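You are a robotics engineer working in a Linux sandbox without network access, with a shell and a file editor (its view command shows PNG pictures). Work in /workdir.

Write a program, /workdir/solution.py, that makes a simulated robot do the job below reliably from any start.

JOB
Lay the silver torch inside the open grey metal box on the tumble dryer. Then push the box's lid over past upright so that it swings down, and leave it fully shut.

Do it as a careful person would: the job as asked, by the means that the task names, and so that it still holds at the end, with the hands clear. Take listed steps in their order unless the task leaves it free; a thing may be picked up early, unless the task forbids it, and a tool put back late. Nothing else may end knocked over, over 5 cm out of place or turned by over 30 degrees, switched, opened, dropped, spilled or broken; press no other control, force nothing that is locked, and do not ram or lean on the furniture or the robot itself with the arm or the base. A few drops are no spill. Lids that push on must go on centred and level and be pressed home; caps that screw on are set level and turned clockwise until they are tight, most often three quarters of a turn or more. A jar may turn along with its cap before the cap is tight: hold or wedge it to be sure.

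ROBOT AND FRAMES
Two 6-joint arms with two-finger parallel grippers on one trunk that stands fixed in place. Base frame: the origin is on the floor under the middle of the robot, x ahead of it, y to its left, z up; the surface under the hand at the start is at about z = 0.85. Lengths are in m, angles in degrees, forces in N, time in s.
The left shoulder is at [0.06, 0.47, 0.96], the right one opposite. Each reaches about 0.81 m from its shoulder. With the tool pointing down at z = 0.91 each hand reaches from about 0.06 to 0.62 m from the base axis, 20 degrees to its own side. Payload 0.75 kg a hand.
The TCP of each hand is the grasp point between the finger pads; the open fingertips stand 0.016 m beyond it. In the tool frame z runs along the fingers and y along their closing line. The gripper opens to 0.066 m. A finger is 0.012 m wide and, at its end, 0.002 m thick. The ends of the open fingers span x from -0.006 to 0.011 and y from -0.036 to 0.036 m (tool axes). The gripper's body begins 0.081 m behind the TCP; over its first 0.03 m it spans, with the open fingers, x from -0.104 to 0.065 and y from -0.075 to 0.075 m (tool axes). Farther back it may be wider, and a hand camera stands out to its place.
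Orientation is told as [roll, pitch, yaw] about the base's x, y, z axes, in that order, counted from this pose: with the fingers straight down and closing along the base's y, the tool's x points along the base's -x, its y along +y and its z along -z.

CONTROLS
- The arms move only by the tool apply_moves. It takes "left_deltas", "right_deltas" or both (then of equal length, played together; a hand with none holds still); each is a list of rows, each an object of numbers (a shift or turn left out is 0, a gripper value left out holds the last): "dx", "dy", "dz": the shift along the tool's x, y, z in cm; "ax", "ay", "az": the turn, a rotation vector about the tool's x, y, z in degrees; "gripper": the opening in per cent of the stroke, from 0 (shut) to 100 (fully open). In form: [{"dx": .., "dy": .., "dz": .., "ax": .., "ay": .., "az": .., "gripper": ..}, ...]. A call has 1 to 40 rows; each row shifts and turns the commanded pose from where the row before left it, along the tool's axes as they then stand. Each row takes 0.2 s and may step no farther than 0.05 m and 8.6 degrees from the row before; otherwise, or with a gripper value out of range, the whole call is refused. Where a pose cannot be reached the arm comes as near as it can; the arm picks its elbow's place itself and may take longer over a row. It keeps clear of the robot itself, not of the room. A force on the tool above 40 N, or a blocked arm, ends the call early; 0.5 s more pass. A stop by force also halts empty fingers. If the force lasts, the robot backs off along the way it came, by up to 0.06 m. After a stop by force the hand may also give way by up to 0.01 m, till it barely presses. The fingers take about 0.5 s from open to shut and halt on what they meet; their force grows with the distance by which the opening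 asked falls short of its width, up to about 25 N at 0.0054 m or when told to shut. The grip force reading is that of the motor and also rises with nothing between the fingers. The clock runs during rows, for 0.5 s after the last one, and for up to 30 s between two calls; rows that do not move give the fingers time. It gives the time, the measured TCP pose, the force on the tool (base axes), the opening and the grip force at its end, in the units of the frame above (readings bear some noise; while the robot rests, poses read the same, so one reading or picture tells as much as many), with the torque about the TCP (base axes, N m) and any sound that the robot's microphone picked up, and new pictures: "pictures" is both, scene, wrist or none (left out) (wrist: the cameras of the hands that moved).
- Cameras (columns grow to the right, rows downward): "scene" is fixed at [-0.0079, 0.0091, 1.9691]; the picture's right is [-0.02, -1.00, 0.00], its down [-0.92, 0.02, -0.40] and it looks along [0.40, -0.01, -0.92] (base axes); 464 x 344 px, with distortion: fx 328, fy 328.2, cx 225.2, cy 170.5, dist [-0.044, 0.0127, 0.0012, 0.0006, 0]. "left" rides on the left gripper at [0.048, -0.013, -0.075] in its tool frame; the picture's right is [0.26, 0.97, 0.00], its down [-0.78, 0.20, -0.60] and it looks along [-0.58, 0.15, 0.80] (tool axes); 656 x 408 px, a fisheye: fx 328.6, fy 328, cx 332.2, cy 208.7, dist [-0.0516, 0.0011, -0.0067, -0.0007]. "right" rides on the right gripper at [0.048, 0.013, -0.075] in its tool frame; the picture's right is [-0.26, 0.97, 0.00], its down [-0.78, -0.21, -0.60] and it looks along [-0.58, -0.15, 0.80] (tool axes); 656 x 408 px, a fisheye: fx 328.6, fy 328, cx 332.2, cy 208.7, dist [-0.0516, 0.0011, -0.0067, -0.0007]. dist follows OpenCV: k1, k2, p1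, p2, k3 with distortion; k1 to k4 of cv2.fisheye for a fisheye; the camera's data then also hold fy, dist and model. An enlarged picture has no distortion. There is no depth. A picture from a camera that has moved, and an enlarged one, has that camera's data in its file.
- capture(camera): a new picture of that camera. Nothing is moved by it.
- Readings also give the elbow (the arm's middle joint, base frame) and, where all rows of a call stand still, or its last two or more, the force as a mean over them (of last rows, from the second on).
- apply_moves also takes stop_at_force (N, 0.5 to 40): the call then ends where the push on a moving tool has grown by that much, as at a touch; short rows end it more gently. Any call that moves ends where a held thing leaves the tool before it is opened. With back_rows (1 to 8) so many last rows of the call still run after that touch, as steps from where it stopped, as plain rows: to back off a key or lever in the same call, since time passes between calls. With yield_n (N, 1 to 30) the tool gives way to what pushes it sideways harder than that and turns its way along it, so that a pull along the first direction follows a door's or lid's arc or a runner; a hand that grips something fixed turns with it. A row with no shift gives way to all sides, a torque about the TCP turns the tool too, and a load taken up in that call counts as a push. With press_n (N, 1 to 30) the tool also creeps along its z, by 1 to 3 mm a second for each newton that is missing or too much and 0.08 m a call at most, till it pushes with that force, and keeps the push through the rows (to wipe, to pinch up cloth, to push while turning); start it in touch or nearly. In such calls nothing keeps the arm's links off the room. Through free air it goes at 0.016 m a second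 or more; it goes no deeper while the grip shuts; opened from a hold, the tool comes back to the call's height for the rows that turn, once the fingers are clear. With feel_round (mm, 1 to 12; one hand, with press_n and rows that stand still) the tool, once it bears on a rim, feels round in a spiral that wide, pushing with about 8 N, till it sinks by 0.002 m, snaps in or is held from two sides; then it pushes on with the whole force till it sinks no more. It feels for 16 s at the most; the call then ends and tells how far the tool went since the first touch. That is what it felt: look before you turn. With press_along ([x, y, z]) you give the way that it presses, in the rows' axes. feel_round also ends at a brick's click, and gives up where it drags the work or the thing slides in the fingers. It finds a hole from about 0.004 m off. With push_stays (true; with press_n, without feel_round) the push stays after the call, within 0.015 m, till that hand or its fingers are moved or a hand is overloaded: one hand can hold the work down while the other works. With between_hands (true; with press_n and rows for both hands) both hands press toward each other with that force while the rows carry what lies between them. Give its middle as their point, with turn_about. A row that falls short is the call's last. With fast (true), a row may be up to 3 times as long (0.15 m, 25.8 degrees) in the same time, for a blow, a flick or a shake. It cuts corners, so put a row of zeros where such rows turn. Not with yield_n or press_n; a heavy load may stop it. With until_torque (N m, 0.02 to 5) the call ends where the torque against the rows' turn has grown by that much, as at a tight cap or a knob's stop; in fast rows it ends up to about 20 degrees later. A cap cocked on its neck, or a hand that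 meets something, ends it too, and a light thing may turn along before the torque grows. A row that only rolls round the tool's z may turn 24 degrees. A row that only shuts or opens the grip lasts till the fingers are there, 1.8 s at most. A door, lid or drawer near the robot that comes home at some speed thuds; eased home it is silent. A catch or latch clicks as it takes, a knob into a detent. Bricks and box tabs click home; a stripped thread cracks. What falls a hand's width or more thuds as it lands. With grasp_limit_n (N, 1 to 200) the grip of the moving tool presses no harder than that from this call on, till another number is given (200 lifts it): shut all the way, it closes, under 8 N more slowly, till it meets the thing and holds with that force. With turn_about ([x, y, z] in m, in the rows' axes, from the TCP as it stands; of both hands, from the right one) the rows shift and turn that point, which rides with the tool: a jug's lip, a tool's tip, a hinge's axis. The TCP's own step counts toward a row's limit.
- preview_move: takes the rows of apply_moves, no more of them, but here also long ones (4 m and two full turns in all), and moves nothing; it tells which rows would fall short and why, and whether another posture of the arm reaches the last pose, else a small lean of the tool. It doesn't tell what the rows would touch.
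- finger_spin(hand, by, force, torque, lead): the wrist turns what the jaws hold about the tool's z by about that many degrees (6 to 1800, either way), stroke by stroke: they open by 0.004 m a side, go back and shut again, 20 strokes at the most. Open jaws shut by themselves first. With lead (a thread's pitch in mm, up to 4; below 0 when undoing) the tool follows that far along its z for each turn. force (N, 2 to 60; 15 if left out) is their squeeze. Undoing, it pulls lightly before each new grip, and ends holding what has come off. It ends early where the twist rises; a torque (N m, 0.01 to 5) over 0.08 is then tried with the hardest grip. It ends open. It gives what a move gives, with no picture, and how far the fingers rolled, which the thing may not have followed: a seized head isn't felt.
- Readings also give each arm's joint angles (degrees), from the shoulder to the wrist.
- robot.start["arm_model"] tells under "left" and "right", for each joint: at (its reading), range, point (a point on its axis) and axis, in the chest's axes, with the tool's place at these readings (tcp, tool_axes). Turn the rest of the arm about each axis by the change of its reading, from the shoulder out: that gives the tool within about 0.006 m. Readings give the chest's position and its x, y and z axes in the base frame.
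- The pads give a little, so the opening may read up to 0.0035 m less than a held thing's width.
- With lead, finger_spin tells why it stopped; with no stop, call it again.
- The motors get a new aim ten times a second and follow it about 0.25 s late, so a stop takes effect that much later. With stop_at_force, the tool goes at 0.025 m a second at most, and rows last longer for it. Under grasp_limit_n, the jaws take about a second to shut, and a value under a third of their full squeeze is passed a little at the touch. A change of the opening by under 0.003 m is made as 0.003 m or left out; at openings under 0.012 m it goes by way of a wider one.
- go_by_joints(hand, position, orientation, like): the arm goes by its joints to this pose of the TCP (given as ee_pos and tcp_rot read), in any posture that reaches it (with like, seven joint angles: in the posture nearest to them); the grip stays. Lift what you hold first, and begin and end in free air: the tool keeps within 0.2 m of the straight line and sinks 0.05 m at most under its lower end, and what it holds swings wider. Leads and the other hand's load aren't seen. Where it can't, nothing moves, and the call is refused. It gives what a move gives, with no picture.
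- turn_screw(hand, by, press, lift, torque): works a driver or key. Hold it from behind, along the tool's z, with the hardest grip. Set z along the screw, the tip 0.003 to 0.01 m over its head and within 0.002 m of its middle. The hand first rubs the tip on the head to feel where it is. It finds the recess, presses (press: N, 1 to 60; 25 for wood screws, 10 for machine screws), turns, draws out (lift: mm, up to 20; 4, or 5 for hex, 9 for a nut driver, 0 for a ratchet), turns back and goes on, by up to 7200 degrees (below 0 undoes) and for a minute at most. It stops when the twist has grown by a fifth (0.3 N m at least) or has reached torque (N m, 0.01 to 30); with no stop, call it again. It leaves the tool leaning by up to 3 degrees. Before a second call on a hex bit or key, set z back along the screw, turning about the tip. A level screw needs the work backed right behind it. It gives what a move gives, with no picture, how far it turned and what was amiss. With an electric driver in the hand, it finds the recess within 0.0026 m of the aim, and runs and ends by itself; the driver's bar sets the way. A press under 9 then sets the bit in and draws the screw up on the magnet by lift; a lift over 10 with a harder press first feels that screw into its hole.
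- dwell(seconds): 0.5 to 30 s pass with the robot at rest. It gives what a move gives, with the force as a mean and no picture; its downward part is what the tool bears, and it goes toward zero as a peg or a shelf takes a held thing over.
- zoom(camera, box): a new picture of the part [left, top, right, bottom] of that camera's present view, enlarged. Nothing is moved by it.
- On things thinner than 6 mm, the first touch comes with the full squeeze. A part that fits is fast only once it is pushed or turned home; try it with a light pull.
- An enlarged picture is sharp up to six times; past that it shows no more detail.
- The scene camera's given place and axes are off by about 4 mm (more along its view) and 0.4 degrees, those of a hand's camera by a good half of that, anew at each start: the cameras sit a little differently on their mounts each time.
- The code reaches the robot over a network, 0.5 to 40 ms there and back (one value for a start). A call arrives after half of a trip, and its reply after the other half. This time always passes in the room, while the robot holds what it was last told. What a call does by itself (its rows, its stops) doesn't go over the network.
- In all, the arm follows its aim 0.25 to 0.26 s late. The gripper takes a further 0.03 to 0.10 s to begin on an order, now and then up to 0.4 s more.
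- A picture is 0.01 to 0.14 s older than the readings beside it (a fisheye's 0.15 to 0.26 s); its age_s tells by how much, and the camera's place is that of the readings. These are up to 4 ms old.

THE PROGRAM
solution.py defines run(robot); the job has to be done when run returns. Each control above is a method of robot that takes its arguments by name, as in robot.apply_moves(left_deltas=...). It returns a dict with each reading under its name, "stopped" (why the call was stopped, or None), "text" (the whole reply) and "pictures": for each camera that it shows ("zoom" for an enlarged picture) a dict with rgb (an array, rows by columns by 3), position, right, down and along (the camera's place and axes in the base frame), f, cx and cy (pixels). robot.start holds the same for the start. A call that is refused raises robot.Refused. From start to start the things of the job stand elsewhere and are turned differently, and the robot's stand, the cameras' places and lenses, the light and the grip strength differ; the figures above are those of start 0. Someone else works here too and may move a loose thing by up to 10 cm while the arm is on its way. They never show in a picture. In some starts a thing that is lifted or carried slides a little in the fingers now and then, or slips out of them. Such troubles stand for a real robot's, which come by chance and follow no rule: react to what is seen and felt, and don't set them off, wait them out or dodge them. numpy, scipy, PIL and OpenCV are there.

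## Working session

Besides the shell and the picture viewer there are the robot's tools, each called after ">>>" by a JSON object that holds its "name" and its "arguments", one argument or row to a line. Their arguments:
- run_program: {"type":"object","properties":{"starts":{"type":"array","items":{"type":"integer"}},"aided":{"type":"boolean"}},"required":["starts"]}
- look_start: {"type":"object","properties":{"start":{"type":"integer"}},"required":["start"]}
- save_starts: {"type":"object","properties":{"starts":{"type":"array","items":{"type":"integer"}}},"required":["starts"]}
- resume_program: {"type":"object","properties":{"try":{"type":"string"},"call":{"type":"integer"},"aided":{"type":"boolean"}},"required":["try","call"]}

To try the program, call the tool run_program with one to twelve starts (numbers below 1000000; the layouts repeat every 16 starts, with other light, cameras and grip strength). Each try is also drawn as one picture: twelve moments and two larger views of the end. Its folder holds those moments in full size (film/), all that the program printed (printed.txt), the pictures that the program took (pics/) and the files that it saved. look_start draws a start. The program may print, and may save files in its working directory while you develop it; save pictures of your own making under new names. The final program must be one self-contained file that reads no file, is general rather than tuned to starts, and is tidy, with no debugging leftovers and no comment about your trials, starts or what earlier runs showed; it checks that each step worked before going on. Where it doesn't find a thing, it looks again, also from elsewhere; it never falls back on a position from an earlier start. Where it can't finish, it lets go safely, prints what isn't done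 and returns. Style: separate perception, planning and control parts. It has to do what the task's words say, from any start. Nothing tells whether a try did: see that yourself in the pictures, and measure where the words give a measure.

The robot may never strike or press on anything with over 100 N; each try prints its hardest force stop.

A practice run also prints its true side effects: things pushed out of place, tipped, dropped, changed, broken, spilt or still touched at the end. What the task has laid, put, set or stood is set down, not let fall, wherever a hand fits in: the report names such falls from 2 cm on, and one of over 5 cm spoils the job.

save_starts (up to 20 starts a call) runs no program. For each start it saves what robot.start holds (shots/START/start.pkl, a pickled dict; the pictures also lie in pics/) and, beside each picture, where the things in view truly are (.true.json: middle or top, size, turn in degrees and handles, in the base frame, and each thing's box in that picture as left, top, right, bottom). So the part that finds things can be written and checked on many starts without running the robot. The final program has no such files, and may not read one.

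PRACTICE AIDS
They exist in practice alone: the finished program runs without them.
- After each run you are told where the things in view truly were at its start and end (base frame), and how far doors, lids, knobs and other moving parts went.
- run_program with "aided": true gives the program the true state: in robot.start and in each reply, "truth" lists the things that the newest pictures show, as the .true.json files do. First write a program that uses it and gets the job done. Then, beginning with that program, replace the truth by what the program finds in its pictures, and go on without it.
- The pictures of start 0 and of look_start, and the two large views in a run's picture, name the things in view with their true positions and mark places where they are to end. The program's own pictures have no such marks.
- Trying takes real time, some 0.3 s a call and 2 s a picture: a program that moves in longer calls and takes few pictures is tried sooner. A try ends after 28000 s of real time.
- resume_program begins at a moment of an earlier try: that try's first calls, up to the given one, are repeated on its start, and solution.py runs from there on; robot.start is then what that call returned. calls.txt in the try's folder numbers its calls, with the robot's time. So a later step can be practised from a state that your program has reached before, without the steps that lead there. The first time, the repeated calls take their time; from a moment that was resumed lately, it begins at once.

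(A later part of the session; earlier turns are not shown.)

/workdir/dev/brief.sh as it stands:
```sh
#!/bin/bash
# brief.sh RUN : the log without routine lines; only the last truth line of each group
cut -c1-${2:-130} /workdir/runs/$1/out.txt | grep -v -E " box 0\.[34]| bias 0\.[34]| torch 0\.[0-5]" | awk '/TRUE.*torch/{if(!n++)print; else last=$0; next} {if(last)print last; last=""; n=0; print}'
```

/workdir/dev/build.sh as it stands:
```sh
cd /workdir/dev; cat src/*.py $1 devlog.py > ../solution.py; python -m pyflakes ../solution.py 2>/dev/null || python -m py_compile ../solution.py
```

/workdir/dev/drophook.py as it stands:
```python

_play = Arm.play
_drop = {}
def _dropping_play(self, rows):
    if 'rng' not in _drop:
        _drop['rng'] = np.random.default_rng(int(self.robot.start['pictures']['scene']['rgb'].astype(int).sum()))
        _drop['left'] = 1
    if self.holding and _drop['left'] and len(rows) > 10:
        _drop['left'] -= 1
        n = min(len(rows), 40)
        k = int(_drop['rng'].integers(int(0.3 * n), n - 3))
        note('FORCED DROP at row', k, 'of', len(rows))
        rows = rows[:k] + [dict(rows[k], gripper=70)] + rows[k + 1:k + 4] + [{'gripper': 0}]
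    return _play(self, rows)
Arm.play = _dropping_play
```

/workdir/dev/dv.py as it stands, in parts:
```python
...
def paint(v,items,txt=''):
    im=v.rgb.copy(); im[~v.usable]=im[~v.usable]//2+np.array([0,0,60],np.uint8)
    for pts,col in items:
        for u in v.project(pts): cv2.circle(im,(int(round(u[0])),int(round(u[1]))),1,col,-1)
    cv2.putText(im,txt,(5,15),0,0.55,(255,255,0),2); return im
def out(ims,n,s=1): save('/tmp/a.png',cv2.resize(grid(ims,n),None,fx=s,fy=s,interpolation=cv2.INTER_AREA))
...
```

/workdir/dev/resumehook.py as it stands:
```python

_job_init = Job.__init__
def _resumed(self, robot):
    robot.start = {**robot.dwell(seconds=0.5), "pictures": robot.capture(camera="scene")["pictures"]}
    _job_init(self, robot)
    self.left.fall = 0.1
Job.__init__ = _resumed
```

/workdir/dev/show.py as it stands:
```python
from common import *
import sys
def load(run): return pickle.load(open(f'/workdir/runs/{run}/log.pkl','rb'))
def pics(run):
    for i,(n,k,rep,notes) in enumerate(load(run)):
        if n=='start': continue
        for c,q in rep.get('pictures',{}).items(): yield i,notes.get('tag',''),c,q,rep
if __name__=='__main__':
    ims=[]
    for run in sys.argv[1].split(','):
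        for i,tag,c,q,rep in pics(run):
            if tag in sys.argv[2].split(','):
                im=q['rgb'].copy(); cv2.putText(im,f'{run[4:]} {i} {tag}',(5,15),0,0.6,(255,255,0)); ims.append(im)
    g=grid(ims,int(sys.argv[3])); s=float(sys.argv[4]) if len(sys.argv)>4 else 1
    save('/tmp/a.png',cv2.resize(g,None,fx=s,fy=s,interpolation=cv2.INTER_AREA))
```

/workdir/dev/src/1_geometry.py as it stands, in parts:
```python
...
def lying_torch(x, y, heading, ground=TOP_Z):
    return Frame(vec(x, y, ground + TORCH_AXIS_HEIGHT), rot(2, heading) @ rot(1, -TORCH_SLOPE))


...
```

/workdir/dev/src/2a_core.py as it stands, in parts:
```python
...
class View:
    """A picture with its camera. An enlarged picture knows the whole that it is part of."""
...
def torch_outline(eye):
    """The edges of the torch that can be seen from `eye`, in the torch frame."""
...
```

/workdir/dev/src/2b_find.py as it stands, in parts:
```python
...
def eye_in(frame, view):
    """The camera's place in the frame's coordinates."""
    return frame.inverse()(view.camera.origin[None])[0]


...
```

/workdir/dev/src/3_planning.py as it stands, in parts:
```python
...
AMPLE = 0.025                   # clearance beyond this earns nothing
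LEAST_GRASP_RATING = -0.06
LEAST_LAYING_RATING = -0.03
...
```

```bash
cd /workdir; sed -n 40,70p runs/021_start1007/calls.txt | cut -c1-160; echo; bash dev/brief.sh 021_start1007; echo; sed -n 50,70p runs/018_start1007/calls.txt | cut -c1-160
```

```text
40 96.4 s apply_moves
41 97.7 s apply_moves
42 98.5 s apply_moves
43 98.5 s capture
44 102.3 s apply_moves
45 105.2 s apply_moves
46 107.1 s apply_moves
47 108.7 s apply_moves
48 109.8 s apply_moves
49 116.4 s apply_moves
50 118.2 s apply_moves
51 118.2 s capture
52 120.4 s zoom
53 120.8 s capture
54 120.9 s zoom
55 127.1 s zoom
56 132.4 s capture
57 134.8 s apply_moves

      TRUE 0 torch [0.48, 0.125, 0.872, 176.0, 0.0]
      TRUE 0 cash box [0.545, -0.059, 0.854, 180.0, 0.0]
  4 torch 1.3 [0.482 0.119 176.0] -17.2 0.869 at [0.480 0.118 0.869]
  5 plan 0.0128 [-4.3 34.5 4.5] 1
 15 by hand 7 0.764 True [-2.0 -6.7 0.3 -0.7 -0.7 -0.9 -1.1]
      TRUE 16 torch [0.545, 0.065, 0.872, 179.0, 0.0]
 17 by hand 7 0.161 True [-0.7 -8.0 -3.0 0.6 -1.5 -1.4 -1.0]
Looking again, as the hand's camera does not show the torch where it was.
 24 torch 1.55 [0.547 0.060 179.6] -19.2 0.869 at [0.528 0.076 0.869]
 25 plan -0.0113 [-0.4 31.4 -1.3] 1
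 35 by hand 7 0.813 True [0.0 -6.3 -0.4 -0.7 -0.8 -0.7 0.7]
 37 by hand 7 0.811 True [0.7 -4.9 -0.5 -1.6 -0.5 -0.5 -0.0]
      TRUE 39 cash box [0.545, -0.059, 0.854, -180.0, 0.0]
 40 grasp [1.4 3.3 0.2] 1.31 0.0468
      TRUE 41 torch [0.545, 0.073, 0.872, -178.0, 1.0]
 42 gripped [1.7 3.3 -0.6] 0.0291 22.3
 43 by hand 6 0.863 True [5.8 0.0 1.3 2.0 -0.8 2.6]
      TRUE 44 torch [0.531, 0.065, 0.873, -178.0, 1.0]
      TRUE 45 torch [0.531, 0.058, 0.97, 179.0, 6.0]
   ! 46 107.1 stopped in row 5 (left hand): the held thing left the tool; the commanded pose is now the measured one [] ['move', '
      TRUE 46 torch [0.548, -0.007, 0.904, 59.0, 87.0]
Looking again, as the torch is not between the fingers.
 54 torch 1.36 [0.544 -0.014 56.0] 87.3 0.905 at [0.580 -0.000 0.869]
 55 torch 1.36 [0.543 -0.014 56.2] 85.6 0.905 at [0.544 -0.014 0.905]
 56 plan -0.398 [-132.2 4.7 18.2] 1
Stopped, as the hand could not get the torch into the box.
Not done: the torch is not laid in the box; the lid is not shut.

50 102.5 s apply_moves
51 103.8 s apply_moves
52 104.6 s apply_moves
53 104.6 s capture
54 105.8 s apply_moves
55 107.8 s apply_moves
56 111.3 s apply_moves
57 113.0 s apply_moves
58 118.6 s apply_moves
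59 120.3 s apply_moves
60 120.4 s capture
61 122.4 s zoom
62 123.0 s capture
63 123.0 s zoom
64 128.6 s zoom
65 134.1 s capture
66 136.6 s apply_moves
67 139.5 s apply_moves
68 139.6 s capture
69 139.6 s zoom
70 139.8 s capture
```

```bash
cd /workdir; bash dev/build.sh resumehook.py; tail -5 solution.py
```

```text
def print(*a): _print(*a, file=_out, flush=True)
def run(robot):
    spy = _state['spy'] = _Spy(robot)
    try: _run(spy)
    finally: _pk.dump(spy.log, open('log.pkl', 'wb'))
```

>>> {"name": "resume_program", "arguments": {
  "try": "021_start1007",
  "call": 50,
  "aided": true
}}

```text
start 1007: the program ran to its end; ended at 254 s after 66 calls; force stops 0; side effects: none; picture: runs/022_start1007/film.png
truly, at the start (base frame, m): torch middle [0.48, 0.125, 0.872], turned 176.0 degrees; cash box top [0.545, -0.059, 0.854], turned 180.0 degrees; cash box lid middle [0.545, -0.189, 0.984], turned to 105.0 degrees (shut 0.0, open 105.0); washing machine program dial middle [0.396, -0.545, 0.776], turned to -0.0 degrees (shut 0.0, open 315.0); pink towel middle [0.488, 0.845, 1.173], its own corners [[0.508, 0.708, 1.055], [0.5, 0.962, 1.061], [0.483, 0.972, 1.056], [0.476, 0.723, 1.061]], 14% lying open; washing machine soap drawer middle [0.487, -0.364, 0.77], slid to 0.0 (shut 0.0, open 0.2)
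truly, at the end (base frame, m): torch middle [0.525, -0.047, 0.87], turned 156.0 degrees; cash box lid middle [0.544, -0.057, 0.926], turned to -0.0 degrees (shut 0.0, open 105.0); washing machine program dial middle [0.396, -0.545, 0.776], turned to -0.0 degrees (shut 0.0, open 315.0); washing machine soap drawer middle [0.487, -0.364, 0.77], slid to 0.0 (shut 0.0, open 0.2)
truly, parts that move: cash box lid turns from 0 (shut) to 105 (open) degrees: 105 at the start, -0 to 105 on the way, -0 at the end; washing machine program dial turns from 0 (shut) to 315 (open) degrees: -0 at the start, -0 to -0 on the way, -0 at the end; washing machine soap drawer slides from 0 (shut) to 200 (open) mm: 0 at the start, 0 to 0 on the way, 0 at the end; tumble dryer power button slides from 0 (shut) to 2 (open) mm: -0 at the start, -0 to -0 on the way, -0 at the end; tumble dryer program dial turns from 0 (shut) to 315 (open) degrees: -0 at the start, -0 to -0 on the way, -0 at the end; tumble dryer start button slides from 0 (shut) to 2 (open) mm: -0 at the start, -0 to -0 on the way, -0 at the end; peg jaw turns from 0 (shut) to 14 (open) degrees: -0 at the start, -0 to -0 on the way, -0 at the end; peg jaw turns from 0 (shut) to 14 (open) degrees: -0 at the start, -0 to -0 on the way, -0 at the end
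```

```bash
cd /workdir; bash dev/brief.sh 022_start1007 150
```

```text
      TRUE 0 torch [0.548, -0.007, 0.904, 59.0, 87.0]
      TRUE 0 cash box [0.545, -0.06, 0.854, -180.0, 0.0]
  7 torch 1.05 [0.543 -0.014 55.8] 86.2 0.905
  8 plan -0.01 [-141.5 -1.9 33.8] 1
 18 by hand 7 0.445 False [1.8 -7.7 5.3 -3.2 2.2 -0.5 -3.7]
 20 by hand 7 0.434 False [-1.8 -6.0 5.5 -3.8 0.3 -0.8 -5.6]
      TRUE 22 torch [0.55, -0.009, 0.904, 62.0, 85.0]
      TRUE 24 torch [0.553, -0.01, 0.904, 68.0, 83.0]
 24 grasp [1.9 -3.7 5.4] 19.9 0.046
      TRUE 26 torch [0.56, -0.011, 0.904, 69.0, 98.0]
 27 gripped [1.2 0.8 5.2] 0.0296 22
 28 by hand 6 0.466 False [9.1 -6.7 2.3 -3.2 8.4 0.9]
      TRUE 29 torch [0.561, -0.009, 0.904, 68.0, 101.0]
      TRUE 31 torch [0.524, -0.041, 0.976, 152.0, 154.0]
 33 box 0.293 [0.546 -0.062 0.549]
 34 by hand 6 0.559 False [1.0 1.4 0.8 -3.4 -1.9 -1.0]
 34 lay 0.000125 [-32.2 30.5 -10.3]
      TRUE 35 torch [0.523, -0.043, 0.979, 154.0, 158.0]
      TRUE 42 torch [0.526, -0.039, 0.871, 154.0, 155.0]
 43 down -11 16.6 0.0289
      TRUE 44 torch [0.525, -0.046, 0.87, 156.0, 143.0]
 51 torch 1.11 [0.525 -0.054 153.8] 92.4 0.873
 56 open lid 0.371
   ! 61 245.9 None ['heard: click'] ['move', '<genexpr>', 'travel', 'push_lid']
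 66 open lid 0.128
The torch is in the box and the lid is shut.
```

View /workdir/runs/022_start1007/film.png

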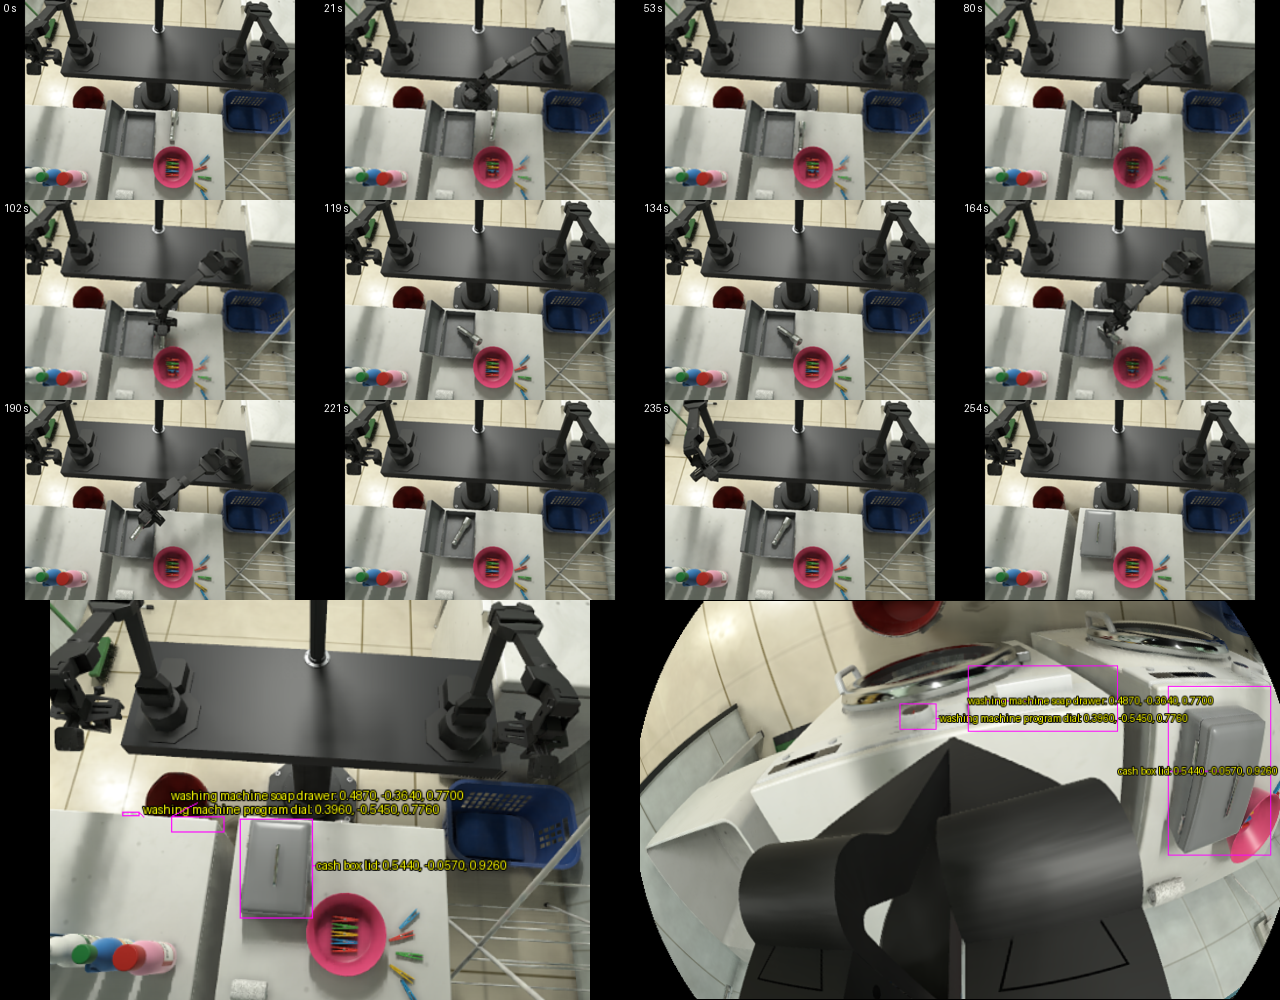

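>>> {"name": "resume_program", "arguments": {
  "try": "018_start1007",
  "call": 59,
  "aided": true
}}

```text
start 1007: the program ran to its end; ended at 247 s after 62 calls; force stops 0; side effects: none; picture: runs/023_start1007/film.png
truly, at the start (base frame, m): torch middle [0.48, 0.125, 0.872], turned 176.0 degrees; cash box top [0.545, -0.059, 0.854], turned 180.0 degrees; cash box lid middle [0.545, -0.189, 0.984], turned to 105.0 degrees (shut 0.0, open 105.0); washing machine program dial middle [0.396, -0.545, 0.776], turned to -0.0 degrees (shut 0.0, open 315.0); pink towel middle [0.488, 0.845, 1.173], its own corners [[0.508, 0.708, 1.055], [0.5, 0.962, 1.061], [0.483, 0.972, 1.056], [0.476, 0.723, 1.061]], 14% lying open; washing machine soap drawer middle [0.487, -0.364, 0.77], slid to 0.0 (shut 0.0, open 0.2)
truly, at the end (base frame, m): torch middle [0.526, -0.041, 0.874], turned 150.0 degrees; cash box lid middle [0.545, -0.056, 0.926], turned to -0.0 degrees (shut 0.0, open 105.0); washing machine program dial middle [0.396, -0.545, 0.776], turned to -0.0 degrees (shut 0.0, open 315.0); washing machine soap drawer middle [0.487, -0.364, 0.77], slid to 0.0 (shut 0.0, open 0.2)
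truly, parts that move: cash box lid turns from 0 (shut) to 105 (open) degrees: 105 at the start, -0 to 105 on the way, -0 at the end; washing machine program dial turns from 0 (shut) to 315 (open) degrees: -0 at the start, -0 to -0 on the way, -0 at the end; washing machine soap drawer slides from 0 (shut) to 200 (open) mm: 0 at the start, 0 to 0 on the way, 0 at the end; tumble dryer power button slides from 0 (shut) to 2 (open) mm: -0 at the start, -0 to -0 on the way, -0 at the end; tumble dryer program dial turns from 0 (shut) to 315 (open) degrees: -0 at the start, -0 to -0 on the way, -0 at the end; tumble dryer start button slides from 0 (shut) to 2 (open) mm: -0 at the start, -0 to -0 on the way, -0 at the end; peg jaw turns from 0 (shut) to 14 (open) degrees: -0 at the start, -0 to -0 on the way, -0 at the end; peg jaw turns from 0 (shut) to 14 (open) degrees: -0 at the start, -0 to -0 on the way, -0 at the end
```

```bash
cd /workdir; bash dev/brief.sh 023_start1007 150
```

```text
      TRUE 0 torch [0.526, -0.112, 0.872, -179.0, 108.0]
      TRUE 0 cash box [0.545, -0.059, 0.854, 180.0, 0.0]
  6 torch 0.917 [0.527 -0.118 175.8] 40.8 0.873
  7 plan -0.00456 [-1.2 34.3 -43.6] 0
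 15 box 0.299 [0.546 -0.061 0.421]
 17 by hand 7 0.864 False [2.7 -6.4 -1.1 1.7 -3.4 -0.9 23.4]
 19 by hand 7 0.851 False [3.7 1.6 0.1 -2.8 -1.2 -0.7 29.1]
 21 grasp [6.0 7.3 1.1] 1.1 0.0385
 23 gripped [5.9 5.6 1.9] 0.0291 21.4
 24 by hand 6 0.741 True [3.9 -1.6 -7.3 13.3 -0.4 1.7]
      TRUE 26 torch [0.524, -0.114, 0.959, 180.0, 110.0]
      TRUE 29 torch [0.519, -0.056, 0.989, 141.0, 68.0]
 29 box 0.271 [0.546 -0.062 0.366]
 30 by hand 6 0.844 False [5.4 3.6 3.6 23.4 0.8 -0.0]
 30 lay 0.00771 [-35.4 36.8 -2.7]
      TRUE 31 torch [0.523, -0.045, 0.987, 147.0, 68.0]
      TRUE 39 torch [0.522, -0.043, 0.876, 148.0, 60.0]
 39 down -11 12 0.0281
      TRUE 40 torch [0.526, -0.041, 0.874, 149.0, 72.0]
 47 torch 1.41 [0.526 -0.050 146.6] 51.3 0.873
 52 open lid 0.365
   ! 57 239.2 None ['heard: click'] ['move', '<genexpr>', 'travel', 'push_lid']
 62 open lid 0.126
The torch is in the box and the lid is shut.
```

```bash
cd /workdir; sed -i 's/^LEAST_GRASP_RATING = -0.06/LEAST_GRASP_RATING = -0.09/' dev/src/3_planning.py; bash dev/build.sh; cat dev/drophook.py >> solution.py; python -m py_compile solution.py; grep -n LEAST_GRASP_RATING solution.py
```

```text
911:LEAST_GRASP_RATING = -0.09
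1405:            if rating < LEAST_GRASP_RATING:
```

>>> {"name": "run_program", "arguments": {
  "starts": [600,603,606,607,610,613],
  "aided": true
}}

```text
start 600: the program ran to its end; ended at 208 s after 100 calls; force stops 4, the hardest at 40 N; side effects: none; picture: runs/024_start600/film.png
truly, at the start (base frame, m): torch middle [0.396, 0.131, 0.872], turned -129.0 degrees; cash box top [0.495, -0.059, 0.854], turned 180.0 degrees; cash box lid middle [0.495, -0.189, 0.984], turned to 105.0 degrees (shut 0.0, open 105.0); washing machine program dial middle [0.346, -0.545, 0.776], turned to -0.0 degrees (shut 0.0, open 315.0); pink towel middle [0.438, 0.845, 1.173], its own corners [[0.458, 0.708, 1.055], [0.45, 0.962, 1.061], [0.433, 0.972, 1.056], [0.426, 0.723, 1.061]], 14% lying open; washing machine soap drawer middle [0.437, -0.364, 0.77], slid to 0.0 (shut 0.0, open 0.2); tumble dryer water tank middle [0.408, 0.298, 0.768], slid to 0.0 (shut 0.0, open 0.2)
truly, at the end (base frame, m): torch middle [0.473, -0.076, 0.874], turned -24.0 degrees; cash box lid middle [0.496, -0.054, 0.926], turned to -0.0 degrees (shut 0.0, open 105.0); washing machine program dial middle [0.346, -0.545, 0.776], turned to -0.0 degrees (shut 0.0, open 315.0); washing machine soap drawer middle [0.437, -0.364, 0.77], slid to 0.0 (shut 0.0, open 0.2); tumble dryer water tank middle [0.408, 0.298, 0.768], slid to 0.0 (shut 0.0, open 0.2)
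truly, parts that move: cash box lid turns from 0 (shut) to 105 (open) degrees: 105 at the start, -0 to 105 on the way, -0 at the end; washing machine program dial turns from 0 (shut) to 315 (open) degrees: -0 at the start, -0 to -0 on the way, -0 at the end; washing machine soap drawer slides from 0 (shut) to 200 (open) mm: 0 at the start, 0 to 0 on the way, 0 at the end; tumble dryer water tank slides from 0 (shut) to 200 (open) mm: 0 at the start, 0 to 0 on the way, 0 at the end; tumble dryer program dial turns from 0 (shut) to 315 (open) degrees: -0 at the start, -0 to -0 on the way, -0 at the end; tumble dryer power button slides from 0 (shut) to 2 (open) mm: -0 at the start, -0 to -0 on the way, -0 at the end; tumble dryer start button slides from 0 (shut) to 2 (open) mm: -0 at the start, -0 to -0 on the way, -0 at the end; peg jaw turns from 0 (shut) to 14 (open) degrees: -0 at the start, -0 to -0 on the way, -0 at the end

start 603: the program ran to its end; ended at 259 s after 125 calls; force stops 0; side effects: torch was dropped, not set down; torch was let fall 12 cm into its place; picture: runs/024_start603/film.png
truly, at the start (base frame, m): torch middle [0.469, 0.108, 0.872], turned 174.0 degrees; cash box top [0.545, -0.059, 0.854], turned 180.0 degrees; cash box lid middle [0.545, -0.189, 0.984], turned to 105.0 degrees (shut 0.0, open 105.0); washing machine program dial middle [0.396, -0.545, 0.776], turned to -0.0 degrees (shut 0.0, open 315.0); pink towel middle [0.488, 0.845, 1.173], its own corners [[0.508, 0.708, 1.055], [0.5, 0.962, 1.061], [0.483, 0.972, 1.056], [0.476, 0.723, 1.061]], 14% lying open; washing machine soap drawer middle [0.487, -0.364, 0.77], slid to 0.0 (shut 0.0, open 0.2)
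truly, at the end (base frame, m): torch middle [0.518, -0.061, 0.876], turned 135.0 degrees; cash box lid middle [0.545, -0.057, 0.926], turned to -0.0 degrees (shut 0.0, open 105.0); washing machine program dial middle [0.396, -0.545, 0.776], turned to -0.0 degrees (shut 0.0, open 315.0); washing machine soap drawer middle [0.487, -0.364, 0.77], slid to 0.0 (shut 0.0, open 0.2)
truly, parts that move: cash box lid turns from 0 (shut) to 105 (open) degrees: 105 at the start, -0 to 105 on the way, -0 at the end; washing machine program dial turns from 0 (shut) to 315 (open) degrees: -0 at the start, -0 to -0 on the way, -0 at the end; washing machine soap drawer slides from 0 (shut) to 200 (open) mm: 0 at the start, 0 to 0 on the way, 0 at the end; tumble dryer power button slides from 0 (shut) to 2 (open) mm: -0 at the start, -0 to -0 on the way, -0 at the end; tumble dryer program dial turns from 0 (shut) to 315 (open) degrees: -0 at the start, -0 to -0 on the way, -0 at the end; tumble dryer start button slides from 0 (shut) to 2 (open) mm: -0 at the start, -0 to -0 on the way, -0 at the end; peg jaw turns from 0 (shut) to 14 (open) degrees: -0 at the start, -0 to -0 on the way, -0 at the end; peg jaw turns from 0 (shut) to 14 (open) degrees: -0 at the start, -0 to -0 on the way, -0 at the end

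start 606: the program ran to its end; ended at 241 s after 120 calls; force stops 0; side effects: none; picture: runs/024_start606/film.png
truly, at the start (base frame, m): torch middle [0.487, 0.137, 0.872], turned 18.0 degrees; cash box top [0.544, -0.014, 0.854], turned 179.0 degrees; cash box lid middle [0.543, -0.144, 0.984], turned to 105.0 degrees (shut 0.0, open 105.0); washing machine program dial middle [0.396, -0.495, 0.776], turned to -0.0 degrees (shut 0.0, open 315.0); tumble dryer water tank middle [0.458, 0.348, 0.768], slid to 0.0 (shut 0.0, open 0.2)
truly, at the end (base frame, m): torch middle [0.56, -0.026, 0.876], turned -23.0 degrees; cash box lid middle [0.543, -0.013, 0.926], turned to -0.0 degrees (shut 0.0, open 105.0); washing machine program dial middle [0.396, -0.495, 0.776], turned to -0.0 degrees (shut 0.0, open 315.0); tumble dryer water tank middle [0.458, 0.348, 0.768], slid to 0.0 (shut 0.0, open 0.2)
truly, parts that move: cash box lid turns from 0 (shut) to 105 (open) degrees: 105 at the start, -0 to 105 on the way, -0 at the end; washing machine program dial turns from 0 (shut) to 315 (open) degrees: -0 at the start, -0 to -0 on the way, -0 at the end; tumble dryer water tank slides from 0 (shut) to 200 (open) mm: 0 at the start, 0 to 0 on the way, 0 at the end; tumble dryer power button slides from 0 (shut) to 2 (open) mm: -0 at the start, -0 to -0 on the way, -0 at the end; tumble dryer program dial turns from 0 (shut) to 315 (open) degrees: -0 at the start, -0 to -0 on the way, -0 at the end; tumble dryer start button slides from 0 (shut) to 2 (open) mm: -0 at the start, -0 to -0 on the way, -0 at the end; peg jaw turns from 0 (shut) to 14 (open) degrees: -0 at the start, -0 to -0 on the way, -0 at the end; peg jaw turns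 from 0 (shut) to 14 (open) degrees: -0 at the start, -0 to -0 on the way, -0 at the end

start 607: the program ran to its end; ended at 234 s after 116 calls; force stops 0; side effects: none; picture: runs/024_start607/film.png
truly, at the start (base frame, m): torch middle [0.48, 0.125, 0.872], turned 176.0 degrees; cash box top [0.545, -0.059, 0.854], turned 180.0 degrees; cash box lid middle [0.545, -0.189, 0.984], turned to 105.0 degrees (shut 0.0, open 105.0); washing machine program dial middle [0.396, -0.545, 0.776], turned to -0.0 degrees (shut 0.0, open 315.0); pink towel middle [0.488, 0.845, 1.173], its own corners [[0.508, 0.708, 1.055], [0.5, 0.962, 1.061], [0.483, 0.972, 1.056], [0.476, 0.723, 1.061]], 14% lying open; washing machine soap drawer middle [0.487, -0.364, 0.77], slid to 0.0 (shut 0.0, open 0.2)
truly, at the end (base frame, m): torch middle [0.552, -0.065, 0.876], turned 146.0 degrees; cash box lid middle [0.545, -0.057, 0.926], turned to -0.0 degrees (shut 0.0, open 105.0); washing machine program dial middle [0.396, -0.545, 0.776], turned to -0.0 degrees (shut 0.0, open 315.0); tumble dryer water tank middle [0.458, 0.298, 0.768], slid to 0.0 (shut 0.0, open 0.2); washing machine soap drawer middle [0.487, -0.364, 0.77], slid to 0.0 (shut 0.0, open 0.2)
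truly, parts that move: cash box lid turns from 0 (shut) to 105 (open) degrees: 105 at the start, -0 to 105 on the way, -0 at the end; washing machine program dial turns from 0 (shut) to 315 (open) degrees: -0 at the start, -0 to -0 on the way, -0 at the end; washing machine soap drawer slides from 0 (shut) to 200 (open) mm: 0 at the start, 0 to 0 on the way, 0 at the end; tumble dryer power button slides from 0 (shut) to 2 (open) mm: -0 at the start, -0 to -0 on the way, -0 at the end; tumble dryer program dial turns from 0 (shut) to 315 (open) degrees: -0 at the start, -0 to -0 on the way, -0 at the end; tumble dryer start button slides from 0 (shut) to 2 (open) mm: -0 at the start, -0 to -0 on the way, -0 at the end; peg jaw turns from 0 (shut) to 14 (open) degrees: -0 at the start, -0 to -0 on the way, -0 at the end; peg jaw turns from 0 (shut) to 14 (open) degrees: -0 at the start, -0 to -0 on the way, -0 at the end

start 610: the program ran to its end; ended at 196 s after 94 calls; force stops 0; side effects: torch was dropped, not set down; torch was let fall 10 cm into its place; picture: runs/024_start610/film.png
truly, at the start (base frame, m): torch middle [0.495, 0.321, 0.872], turned -110.0 degrees; cash box top [0.545, 0.041, 0.854], turned 180.0 degrees; cash box lid middle [0.545, -0.089, 0.984], turned to 105.0 degrees (shut 0.0, open 105.0); washing machine program dial middle [0.396, -0.445, 0.776], turned to -0.0 degrees (shut 0.0, open 315.0); tumble dryer water tank middle [0.458, 0.398, 0.768], slid to 0.0 (shut 0.0, open 0.2)
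truly, at the end (base frame, m): torch middle [0.539, 0.047, 0.871], turned 4.0 degrees; cash box lid middle [0.542, 0.048, 0.926], turned to -0.0 degrees (shut 0.0, open 105.0); washing machine program dial middle [0.396, -0.445, 0.776], turned to -0.0 degrees (shut 0.0, open 315.0); tumble dryer water tank middle [0.458, 0.398, 0.768], slid to 0.0 (shut 0.0, open 0.2)
truly, parts that move: cash box lid turns from 0 (shut) to 105 (open) degrees: 105 at the start, -0 to 105 on the way, -0 at the end; washing machine program dial turns from 0 (shut) to 315 (open) degrees: -0 at the start, -0 to -0 on the way, -0 at the end; tumble dryer water tank slides from 0 (shut) to 200 (open) mm: 0 at the start, 0 to 0 on the way, 0 at the end; tumble dryer power button slides from 0 (shut) to 2 (open) mm: -0 at the start, -0 to -0 on the way, -0 at the end; tumble dryer program dial turns from 0 (shut) to 315 (open) degrees: -0 at the start, -0 to -0 on the way, -0 at the end; tumble dryer start button slides from 0 (shut) to 2 (open) mm: -0 at the start, -0 to -0 on the way, -0 at the end; peg jaw turns from 0 (shut) to 14 (open) degrees: -0 at the start, -0 to -0 on the way, -0 at the end; peg jaw turns from 0 (shut) to 14 (open) degrees: -0 at the start, -0 to -0 on the way, -0 at the end

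start 613: the program ran to its end; ended at 248 s after 115 calls; force stops 0; side effects: none; picture: runs/024_start613/film.png
truly, at the start (base frame, m): torch middle [0.373, 0.196, 0.872], turned -80.0 degrees; cash box top [0.445, -0.059, 0.854], turned 180.0 degrees; cash box lid middle [0.445, -0.189, 0.984], turned to 105.0 degrees (shut 0.0, open 105.0); pink towel middle [0.388, 0.845, 1.173], its own corners [[0.408, 0.708, 1.055], [0.4, 0.962, 1.061], [0.383, 0.972, 1.056], [0.376, 0.723, 1.061]], 14% lying open; washing machine program dial middle [0.296, -0.545, 0.776], turned to -0.0 degrees (shut 0.0, open 315.0); washing machine soap drawer middle [0.387, -0.364, 0.77], slid to 0.0 (shut 0.0, open 0.2); tumble dryer water tank middle [0.358, 0.298, 0.768], slid to 0.0 (shut 0.0, open 0.2); clothes peg middle [0.548, 0.298, 0.855], turned -45.0 degrees; peg jaw middle [0.555, 0.3, 0.855], turned to -0.0 degrees (shut 0.0, open 14.0); laundry liquid bottle middle [0.693, -0.432, 0.97], turned -91.0 degrees; starch bottle middle [0.69, -0.524, 0.97], turned -77.0 degrees
truly, at the end (base frame, m): torch middle [0.441, -0.073, 0.872], turned -8.0 degrees; cash box lid middle [0.445, -0.054, 0.926], turned to -0.0 degrees (shut 0.0, open 105.0); washing machine program dial middle [0.296, -0.545, 0.776], turned to -0.0 degrees (shut 0.0, open 315.0); washing machine soap drawer middle [0.387, -0.364, 0.77], slid to 0.0 (shut 0.0, open 0.2); clothes peg middle [0.548, 0.298, 0.855], turned -45.0 degrees; tumble dryer water tank middle [0.358, 0.298, 0.768], slid to 0.0 (shut 0.0, open 0.2); peg jaw middle [0.555, 0.3, 0.855], turned to -0.0 degrees (shut 0.0, open 14.0); laundry liquid bottle middle [0.693, -0.432, 0.97], turned -91.0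 degrees
truly, parts that move: cash box lid turns from 0 (shut) to 105 (open) degrees: 105 at the start, -0 to 105 on the way, -0 at the end; washing machine program dial turns from 0 (shut) to 315 (open) degrees: -0 at the start, -0 to -0 on the way, -0 at the end; washing machine soap drawer slides from 0 (shut) to 200 (open) mm: 0 at the start, 0 to 0 on the way, 0 at the end; tumble dryer water tank slides from 0 (shut) to 200 (open) mm: 0 at the start, 0 to 0 on the way, 0 at the end; peg jaw turns from 0 (shut) to 14 (open) degrees: -0 at the start, -0 to -0 on the way, -0 at the end; tumble dryer power button slides from 0 (shut) to 2 (open) mm: -0 at the start, -0 to -0 on the way, -0 at the end; tumble dryer program dial turns from 0 (shut) to 315 (open) degrees: -0 at the start, -0 to -0 on the way, -0 at the end; tumble dryer start button slides from 0 (shut) to 2 (open) mm: -0 at the start, -0 to -0 on the way, -0 at the end
```

```bash
cd /workdir; for s in 603 610 600; do echo == $s; bash dev/brief.sh 024_start$s 140; done
```

```text
== 603
      TRUE 0 torch [0.469, 0.108, 0.872, 174.0, 0.0]
      TRUE 0 cash box [0.545, -0.059, 0.854, 180.0, 0.0]
  5 torch 1.19 [0.471 0.103 174.9] -18 0.869
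  6 plan 0.0117 [-5.0 44.9 -1.0] 1
 16 by hand 7 0.754 True [-3.0 -8.5 -1.3 -0.4 -1.4 2.5 -2.2]
 18 by hand 7 0.747 True [-3.5 -5.7 0.6 -2.5 -0.6 2.9 -0.2]
 20 grasp [-3.5 2.8 -3.7] -3.72 0.058
      TRUE 21 torch [0.47, 0.111, 0.872, 175.0, 0.0]
 22 gripped [-2.4 2.5 -3.3] 0.0287 24
      TRUE 25 torch [0.471, 0.11, 0.983, 175.0, 1.0]
 25 FORCED DROP at row 11 of 17
      TRUE 26 torch [0.523, -0.111, 0.872, -178.0, 108.0]
Looking again, as the torch is not between the fingers.
 34 cut off 1.18 [0.525 -0.124 178.8]
 35 torch 1.2 [0.525 -0.123 179.0] 84.7 0.873
 36 plan -0.0379 [2.1 37.3 -44.9] 0
 44 box 0.261 [0.547 -0.063 0.434]
 46 by hand 7 0.905 False [-3.5 -10.5 -0.1 -1.8 -0.2 3.0 -6.1]
 48 by hand 7 0.849 False [-3.2 -10.0 2.0 -1.8 2.1 2.9 -3.3]
 52 grasp [3.4 0.3 4.0] 3.4 0.0371
 55 gripped [3.3 0.2 4.0] 0.0289 24.1
 56 by hand 6 0.436 False [4.2 -3.2 -1.3 -16.9 -0.4 0.1]
   ! 58 129.8 stopped in row 8 (left hand): the held thing left the tool; the commanded pose is now the measured one [] ['_dropping_play', '
      TRUE 58 torch [0.528, -0.112, 0.874, -177.0, 72.0]
Looking again, as the torch is not between the fingers.
 67 torch 1.35 [0.531 -0.120 179.8] 32.5 0.873
 68 plan -0.0184 [2.9 37.3 -44.9] 0
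 76 box 0.265 [0.548 -0.063 0.390]
 78 by hand 7 0.895 True [-3.2 -10.1 -0.4 0.2 -0.7 2.4 18.1]
 80 by hand 7 0.887 True [-1.8 -5.4 0.2 -2.6 1.0 2.4 20.9]
 83 grasp [1.5 1.4 2.4] 9.94 0.0389
      TRUE 85 cash box [0.545, -0.059, 0.854, -180.0, 0.0]
 86 gripped [1.4 0.9 2.2] 0.0289 24.1
 87 by hand 6 0.75 False [2.3 -0.0 -3.4 23.3 -0.6 -1.5]
      TRUE 89 torch [0.527, -0.114, 0.968, 179.0, 75.0]
      TRUE 90 torch [0.516, -0.063, 0.99, 136.0, 28.0]
 92 box 0.25 [0.548 -0.064 0.299]
 93 by hand 6 0.789 True [0.1 -1.5 0.4 -5.9 0.8 -0.4]
 93 lay 0.012 [-43.6 38.2 0.0]
      TRUE 94 torch [0.512, -0.065, 0.991, 135.0, 28.0]
      TRUE 102 torch [0.513, -0.064, 0.877, 136.0, 26.0]
102 down -11 13 0.0289
      TRUE 103 torch [0.518, -0.06, 0.876, 135.0, 36.0]
110 torch 1.46 [0.519 -0.068 133.6] 18.6 0.873
115 open lid 0.35
   ! 120 251.5 None ['heard: click'] ['_dropping_play', 'move', '<genexpr>', 'travel']
      TRUE 120 cash box [0.545, -0.06, 0.854, 180.0, 0.0]
125 open lid 0.139
The torch is in the box and the lid is shut.
== 610
      TRUE 0 torch [0.495, 0.321, 0.872, -110.0, 0.0]
      TRUE 0 cash box [0.545, 0.041, 0.854, 180.0, 0.0]
  4 torch 1.23 [0.490 0.320 -109.3] -15.4 0.869
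  5 plan 0.025 [-109.3 20.2 -0.0] 1
 15 by hand 7 0.942 True [-4.7 -3.4 -3.8 2.9 -1.6 -2.5 -2.7]
 17 by hand 7 0.941 True [-7.8 -2.5 -3.6 2.5 -3.8 -2.6 -0.3]
 19 grasp [2.1 0.4 1.7] 1.72 0.058
      TRUE 20 torch [0.497, 0.32, 0.872, -110.0, 0.0]
 21 gripped [2.2 0.3 1.4] 0.0291 33.4
 22 by hand 6 0.813 True [-4.3 1.3 1.0 -1.2 -1.3 -0.8]
      TRUE 23 torch [0.492, 0.32, 0.873, -110.0, 2.0]
      TRUE 24 torch [0.495, 0.318, 0.981, -109.0, 3.0]
 24 FORCED DROP at row 18 of 22
   ! 25 55.1 None ['heard: thud'] ['_dropping_play', 'move', '<genexpr>', 'travel']
      TRUE 25 torch [0.492, 0.045, 0.871, -55.0, 108.0]
      TRUE 25 cash box [0.545, 0.041, 0.854, -180.0, 0.0]
Looking again, as the torch is not between the fingers.
 32 cut off 0.704 [0.366 0.239 -91.0]
 33 torch 0.86 [0.373 0.226 91.6] -47.6 0.869
 34 torch 1.07 [0.485 0.042 -52.0] 172 0.873
 35 plan 0.0125 [-52.3 17.1 -6.6] 1
 43 box 0.29 [0.541 0.039 0.392]
 45 by hand 7 0.493 False [-6.2 -7.4 0.2 -1.2 -4.5 -1.7 -10.3]
 47 by hand 7 0.464 False [-7.3 -9.1 -0.3 -0.3 -5.4 -2.1 -9.2]
 50 grasp [1.7 0.5 -0.5] 0.947 0.0564
      TRUE 51 torch [0.494, 0.046, 0.871, -54.0, 108.0]
      TRUE 51 cash box [0.545, 0.041, 0.854, 180.0, 0.0]
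 52 gripped [0.929 0.011 -1.5] 0.0286 33.3
 53 by hand 6 0.439 False [-7.5 -0.9 -0.7 20.7 2.5 -0.1]
      TRUE 54 torch [0.491, 0.048, 0.875, -55.0, 108.0]
      TRUE 56 torch [0.541, 0.044, 0.986, 6.0, 123.0]
 59 by hand 6 0.652 False [4.3 -0.8 -0.8 1.2 -0.6 0.0]
 59 lay 0.0238 [7.0 16.3 -12.9]
      TRUE 60 torch [0.539, 0.047, 0.983, 6.0, 121.0]
      TRUE 69 torch [0.541, 0.045, 0.872, 4.0, 115.0]
 69 down -18 15.4 0.0282
      TRUE 70 torch [0.54, 0.045, 0.871, 3.0, 108.0]
      TRUE 71 torch [0.539, 0.047, 0.871, 4.0, 108.0]
      TRUE 74 cash box [0.542, 0.046, 0.854, -179.0, 0.0]
 77 cut off 0.69 [0.366 0.239 -91.0]
 78 torch 0.86 [0.372 0.231 -90.1] 45.3 0.869
 79 torch 1.18 [0.532 0.045 8.2] -37.4 0.873
 84 open lid 0.411
   ! 89 186.8 None ['heard: click'] ['_dropping_play', 'move', '<genexpr>', 'travel']
 94 open lid 0.168
The torch is in the box and the lid is shut.
== 600
      TRUE 0 torch [0.396, 0.131, 0.872, -129.0, 0.0]
      TRUE 0 cash box [0.495, -0.059, 0.854, 180.0, 0.0]
  4 torch 1.08 [0.394 0.148 -128.9] -18 0.869
  5 plan 0.025 [-128.9 36.3 0.1] 1
 15 by hand 7 0.937 True [0.1 11.2 8.1 -2.9 -0.3 0.1 -0.2]
 17 by hand 7 0.929 True [1.6 9.0 8.0 -1.4 0.6 0.5 -1.4]
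 19 grasp [4.1 0.6 2.6] 2.58 0.058
      TRUE 20 torch [0.394, 0.132, 0.872, -129.0, 0.0]
 21 gripped [3.4 -0.3 2.3] 0.0288 33.2
 22 by hand 6 0.656 True [4.0 -1.7 -4.0 3.3 -0.7 0.1]
      TRUE 23 torch [0.391, 0.134, 0.872, -129.0, 2.0]
      TRUE 24 torch [0.391, 0.134, 0.99, -130.0, 3.0]
 24 FORCED DROP at row 14 of 28
      TRUE 25 torch [0.451, -0.054, 0.874, -38.0, 72.0]
      TRUE 25 cash box [0.495, -0.059, 0.854, -180.0, 0.0]
Looking again, as the torch is not between the fingers.
 32 cut off 0.849 [0.322 0.031 -90.6]
 33 torch 0.785 [0.330 0.057 88.3] -60.3 0.869
 34 torch 1.44 [0.451 -0.035 -40.7] 97.6 0.873
 35 plan 0.00833 [-40.5 24.9 3.2] 1
 43 box 0.264 [0.493 -0.045 -0.015]
 45 by hand 7 0.457 False [2.2 16.2 0.8 -1.1 -1.8 -0.8 -6.9]
 47 by hand 7 0.422 False [4.4 18.9 7.1 -1.4 1.9 -0.4 -12.4]
 51 grasp [4.2 0.9 2.8] 4.57 0.0516
 54 gripped [2.4 0.4 2.4] 0.0268 33.2
 55 by hand 6 0.289 False [9.1 3.6 3.5 3.7 -1.3 0.7]
      TRUE 56 torch [0.449, -0.053, 0.875, -38.0, 72.0]
   ! 57 124.4 stopped in row 7 (left hand): the force on the tool passed its limit at 40 N (the readings are from after the stop); the comma
      TRUE 57 torch [0.449, -0.054, 0.933, -40.0, 71.0]
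   ! 58 126.8 stopped in row 10 (left hand): the force on the tool passed its limit at 40 N (the readings are from after the stop); the comm
      TRUE 58 torch [0.447, -0.055, 0.954, -40.0, 70.0]
   ! 59 129.7 stopped in row 12 (left hand): the force on the tool passed its limit at 40 N (the readings are from after the stop); the comm
      TRUE 59 torch [0.447, -0.056, 0.973, -40.0, 70.0]
      TRUE 60 torch [0.448, -0.057, 0.981, -40.0, 70.0]
   ! 61 134.5 stopped in row 5 (left hand): the force on the tool passed its limit at 40 N (the readings are from after the stop); the comma
      TRUE 61 torch [0.459, -0.055, 0.989, -35.0, 69.0]
 64 box 0.295 [0.492 -0.045 0.490]
      TRUE 65 torch [0.46, -0.054, 0.991, -35.0, 69.0]
 65 by hand 6 0.378 False [-5.5 0.5 -1.5 7.8 1.5 -3.5]
 65 lay 0.0213 [-22.1 29.4 -6.7]
      TRUE 66 torch [0.474, -0.07, 1.006, -22.0, 55.0]
      TRUE 75 torch [0.477, -0.071, 0.878, -22.0, 54.0]
 75 down -18 16.3 0.0264
      TRUE 76 torch [0.474, -0.076, 0.874, -24.0, 72.0]
      TRUE 80 cash box [0.496, -0.056, 0.854, 180.0, 0.0]
 83 cut off 0.771 [0.321 0.010 -92.8]
 84 torch 0.728 [0.322 0.023 85.5] -25.2 0.869
 85 torch 1.05 [0.471 -0.057 -26.8] 79.6 0.873
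 90 open lid 0.43
   ! 95 200.3 None ['heard: click'] ['_dropping_play', 'move', '<genexpr>', 'travel']
100 open lid 0.162
The torch is in the box and the lid is shut.
```

```bash
cd /workdir; cat dev/dv.py | head -40; ls runs/024_start610/pics | sed -n 1,60p | tr '\n' ' '; grep -h -E " torch 0\.[6-9]|cut off" runs/02[1-4]*/out.txt | cut -c1-80 | sort -k3 | tail -50
```

```text
from common import *
from show import load,pics
import time,glob
for f in sorted(glob.glob('/workdir/dev/src/[123]*.py')): exec(open(f).read())
def note(*a): pass
def tool_of(rep,side):
    r,p,y=rep[side+'_tcp_rot']; return Frame(np.array(rep[side+'_ee_pos']),rot(2,y)@rot(1,p)@rot(0,r)@TOOL_DOWN)
def views(run):
    last=None; T={}
    for i,(n,k,rep,notes) in enumerate(load(run)):
        if 'left_ee_pos' in rep: last=rep
        for x in rep.get('truth',[]):
            if x['name']=='torch': T['torch']=lying_torch(*x['centre'][:2],x['yaw'],ground=x['centre'][2]-0.022); T['tt']=x
            if x['name']=='cash box' and 'top' in x: T['box']=standing_box(*x['top'][:2],x['yaw']-180)
            if x['name']=='cash box lid': T['lid']=x['now']
        for c,q in rep.get('pictures',{}).items():
            if n=='start' and c!='scene': continue
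            v=HandView(q,tool_of(last,c),last[c+'_grip_width']) if c in('left','right') else View(q)
            v.rep=last
            yield notes.get('tag',n),v,dict(T)
def paint(v,items,txt=''):
    im=v.rgb.copy(); im[~v.usable]=im[~v.usable]//2+np.array([0,0,60],np.uint8)
    for pts,col in items:
        for u in v.project(pts): cv2.circle(im,(int(round(u[0])),int(round(u[1]))),1,col,-1)
    cv2.putText(im,txt,(5,15),0,0.55,(255,255,0),2); return im
def out(ims,n,s=1): save('/tmp/a.png',cv2.resize(grid(ims,n),None,fx=s,fy=s,interpolation=cv2.INTER_AREA))
def shot(i):
    T=truth(i); return View(start(i)['pictures']['scene']),dict(box=standing_box(*T['cash box']['top'][:2],T['cash box']['yaw']-180),torch=lying_torch(*T['torch']['centre'][:2],T['torch']['yaw']),all=T)
SHOTS=list(range(16))+list(range(100,140))+[307]+list(range(400,439))
R5=[f'005_start{s}' for s in (16,18,20,22,25,29,30,31)]
def err(r,f): return '(%d,%d,%d)'%(*(1000*(r[:2]-f.origin[:2])),wrap(r[2]-f.heading))
def middle(v,z=0.87):
    p=v.picture; h,w=v.rgb.shape[:2]; d=v.camera.axes@np.array([(w/2-p['cx'])/p['f'],(h/2-p['cy'])/p['f'],1])
    return v.camera.origin+d*(z-v.camera.origin[2])/d[2]
000_left.json 000_left.png 000_right.json 000_right.png 000_scene.json 000_scene.png 001_scene.json 001_scene.png 002_zoom.json 002_zoom.png 003_scene.json 003_scene.png 004_zoom.json 004_zoom.png 005_scene.json 005_scene.png 008_left.json 008_left.png 010_left.json 010_left.png 014_scene.json 014_scene.png 015_zoom.json 015_zoom.png 017_left.json 017_left.png 020_left.json 020_left.png 026_left.json 026_left.png 036_scene.json 036_scene.png 037_zoom.json 037_zoom.png 038_scene.json 038_scene.png 039_zoom.json 039_zoom.png 040_zoom.json 040_zoom.png 042_zoom.json 042_zoom.png 044_scene.json 044_scene.png 047_left.json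 047_left.png 049_left.json 049_left.png 053_scene.json 053_scene.png 054_zoom.json 054_zoom.png 056_left.json 056_left.png 059_left.json 059_left.png 066_left.json 066_left.png 071_scene.json 071_scene.png  72 torch 0.601 [0.325 -0.325 106.0] -57 0.869 at [0.309 -0.276 0.869]
 45 torch 0.603 [0.273 0.275 95.7] -1.52 0.869 at [0.360 0.276 0.869]
103 torch 0.605 [0.572 0.063 -0.713] -76.8 0.873
  4 torch 0.633 [0.182 -0.314 -89.0] -11.6 0.869
  4 torch 0.648 [0.399 -0.348 -90.6] 11.3 0.869 at [0.348 -0.320 0.869]
 81 torch 0.649 [0.559 -0.001 175.1] -171 0.873 at [0.403 0.119 0.869]
 80 torch 0.702 [0.306 0.009 -110.0] 51.9 0.869 at [0.316 0.111 0.869]
 84 torch 0.728 [0.322 0.023 85.5] -25.2 0.869
 33 torch 0.785 [0.330 0.057 88.3] -60.3 0.869
 25 torch 0.829 [0.500 0.253 -152.7] 177 0.869 at [0.424 0.236 0.869]
 69 torch 0.843 [0.543 -0.012 -21.2] -70.9 0.873 at [0.584 -0.040 0.869]
 78 torch 0.86 [0.372 0.231 -90.1] 45.3 0.869
 33 torch 0.86 [0.373 0.226 91.6] -47.6 0.869
 46 torch 0.878 [0.536 -0.001 162.5] 33.1 0.873 at [0.544 0.148 0.869]
 24 torch 0.881 [0.486 0.253 31.8] -42.9 0.869 at [0.504 0.296 0.869]
 85 torch 0.885 [0.543 -0.013 -20.5] -71.3 0.873 at [0.576 -0.032 0.869]
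  6 torch 0.917 [0.527 -0.118 175.8] 40.8 0.873
 26 torch 0.956 [0.511 0.263 31.3] -174 0.869 at [0.564 0.376 0.869]
100 torch 0.986 [0.437 -0.060 -11.3] 82.2 0.873
  5 torch 0.989 [0.368 0.206 -79.9] -27.6 0.869
 87 torch 0.996 [0.560 -0.011 173.1] 25.2 0.873 at [0.480 0.004 0.869]
 55 torch 0.998 [0.413 -0.034 -18.4] 84.8 0.873
 77 cut off 0.69 [0.366 0.239 -91.0]
 32 cut off 0.704 [0.366 0.239 -91.0]
 83 cut off 0.771 [0.321 0.010 -92.8]
 32 cut off 0.849 [0.322 0.031 -90.6]
 54 cut off 1.01 [0.414 -0.034 -18.5]
 99 cut off 1.05 [0.437 -0.060 -11.0]
 34 cut off 1.18 [0.525 -0.124 178.8]
104 cut off 1.41 [0.566 -0.020 -22.9]
 55 cut off 1.46 [0.531 0.098 -180.0]
```

```bash
cd /workdir/dev; python - <<'E'
from dv import *
ims=[]
for run,idx,rows in (('024_start610',(31,32,33,34),[(0.366,0.239,-91),(0.366,0.239,-91),(0.373,0.226,91.6),(0.485,0.042,-52)]),('024_start600',(32,33),[(0.322,0.031,-90.6),(0.330,0.057,88.3)])):
    L=load(run)
    for i,r in zip(idx,rows):
        n,k,rep,_=L[i]
        for c,q in rep.get('pictures',{}).items():
            v=View(q); t=lying_torch(*r)
            ims.append(cv2.resize(paint(v,[(t(torch_outline(eye_in(t,v)).points),(255,0,0))],f'{run[-3:]} {i} {n}'),(464,344)))
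out(ims,3)
E
```

```text
(no output)
```

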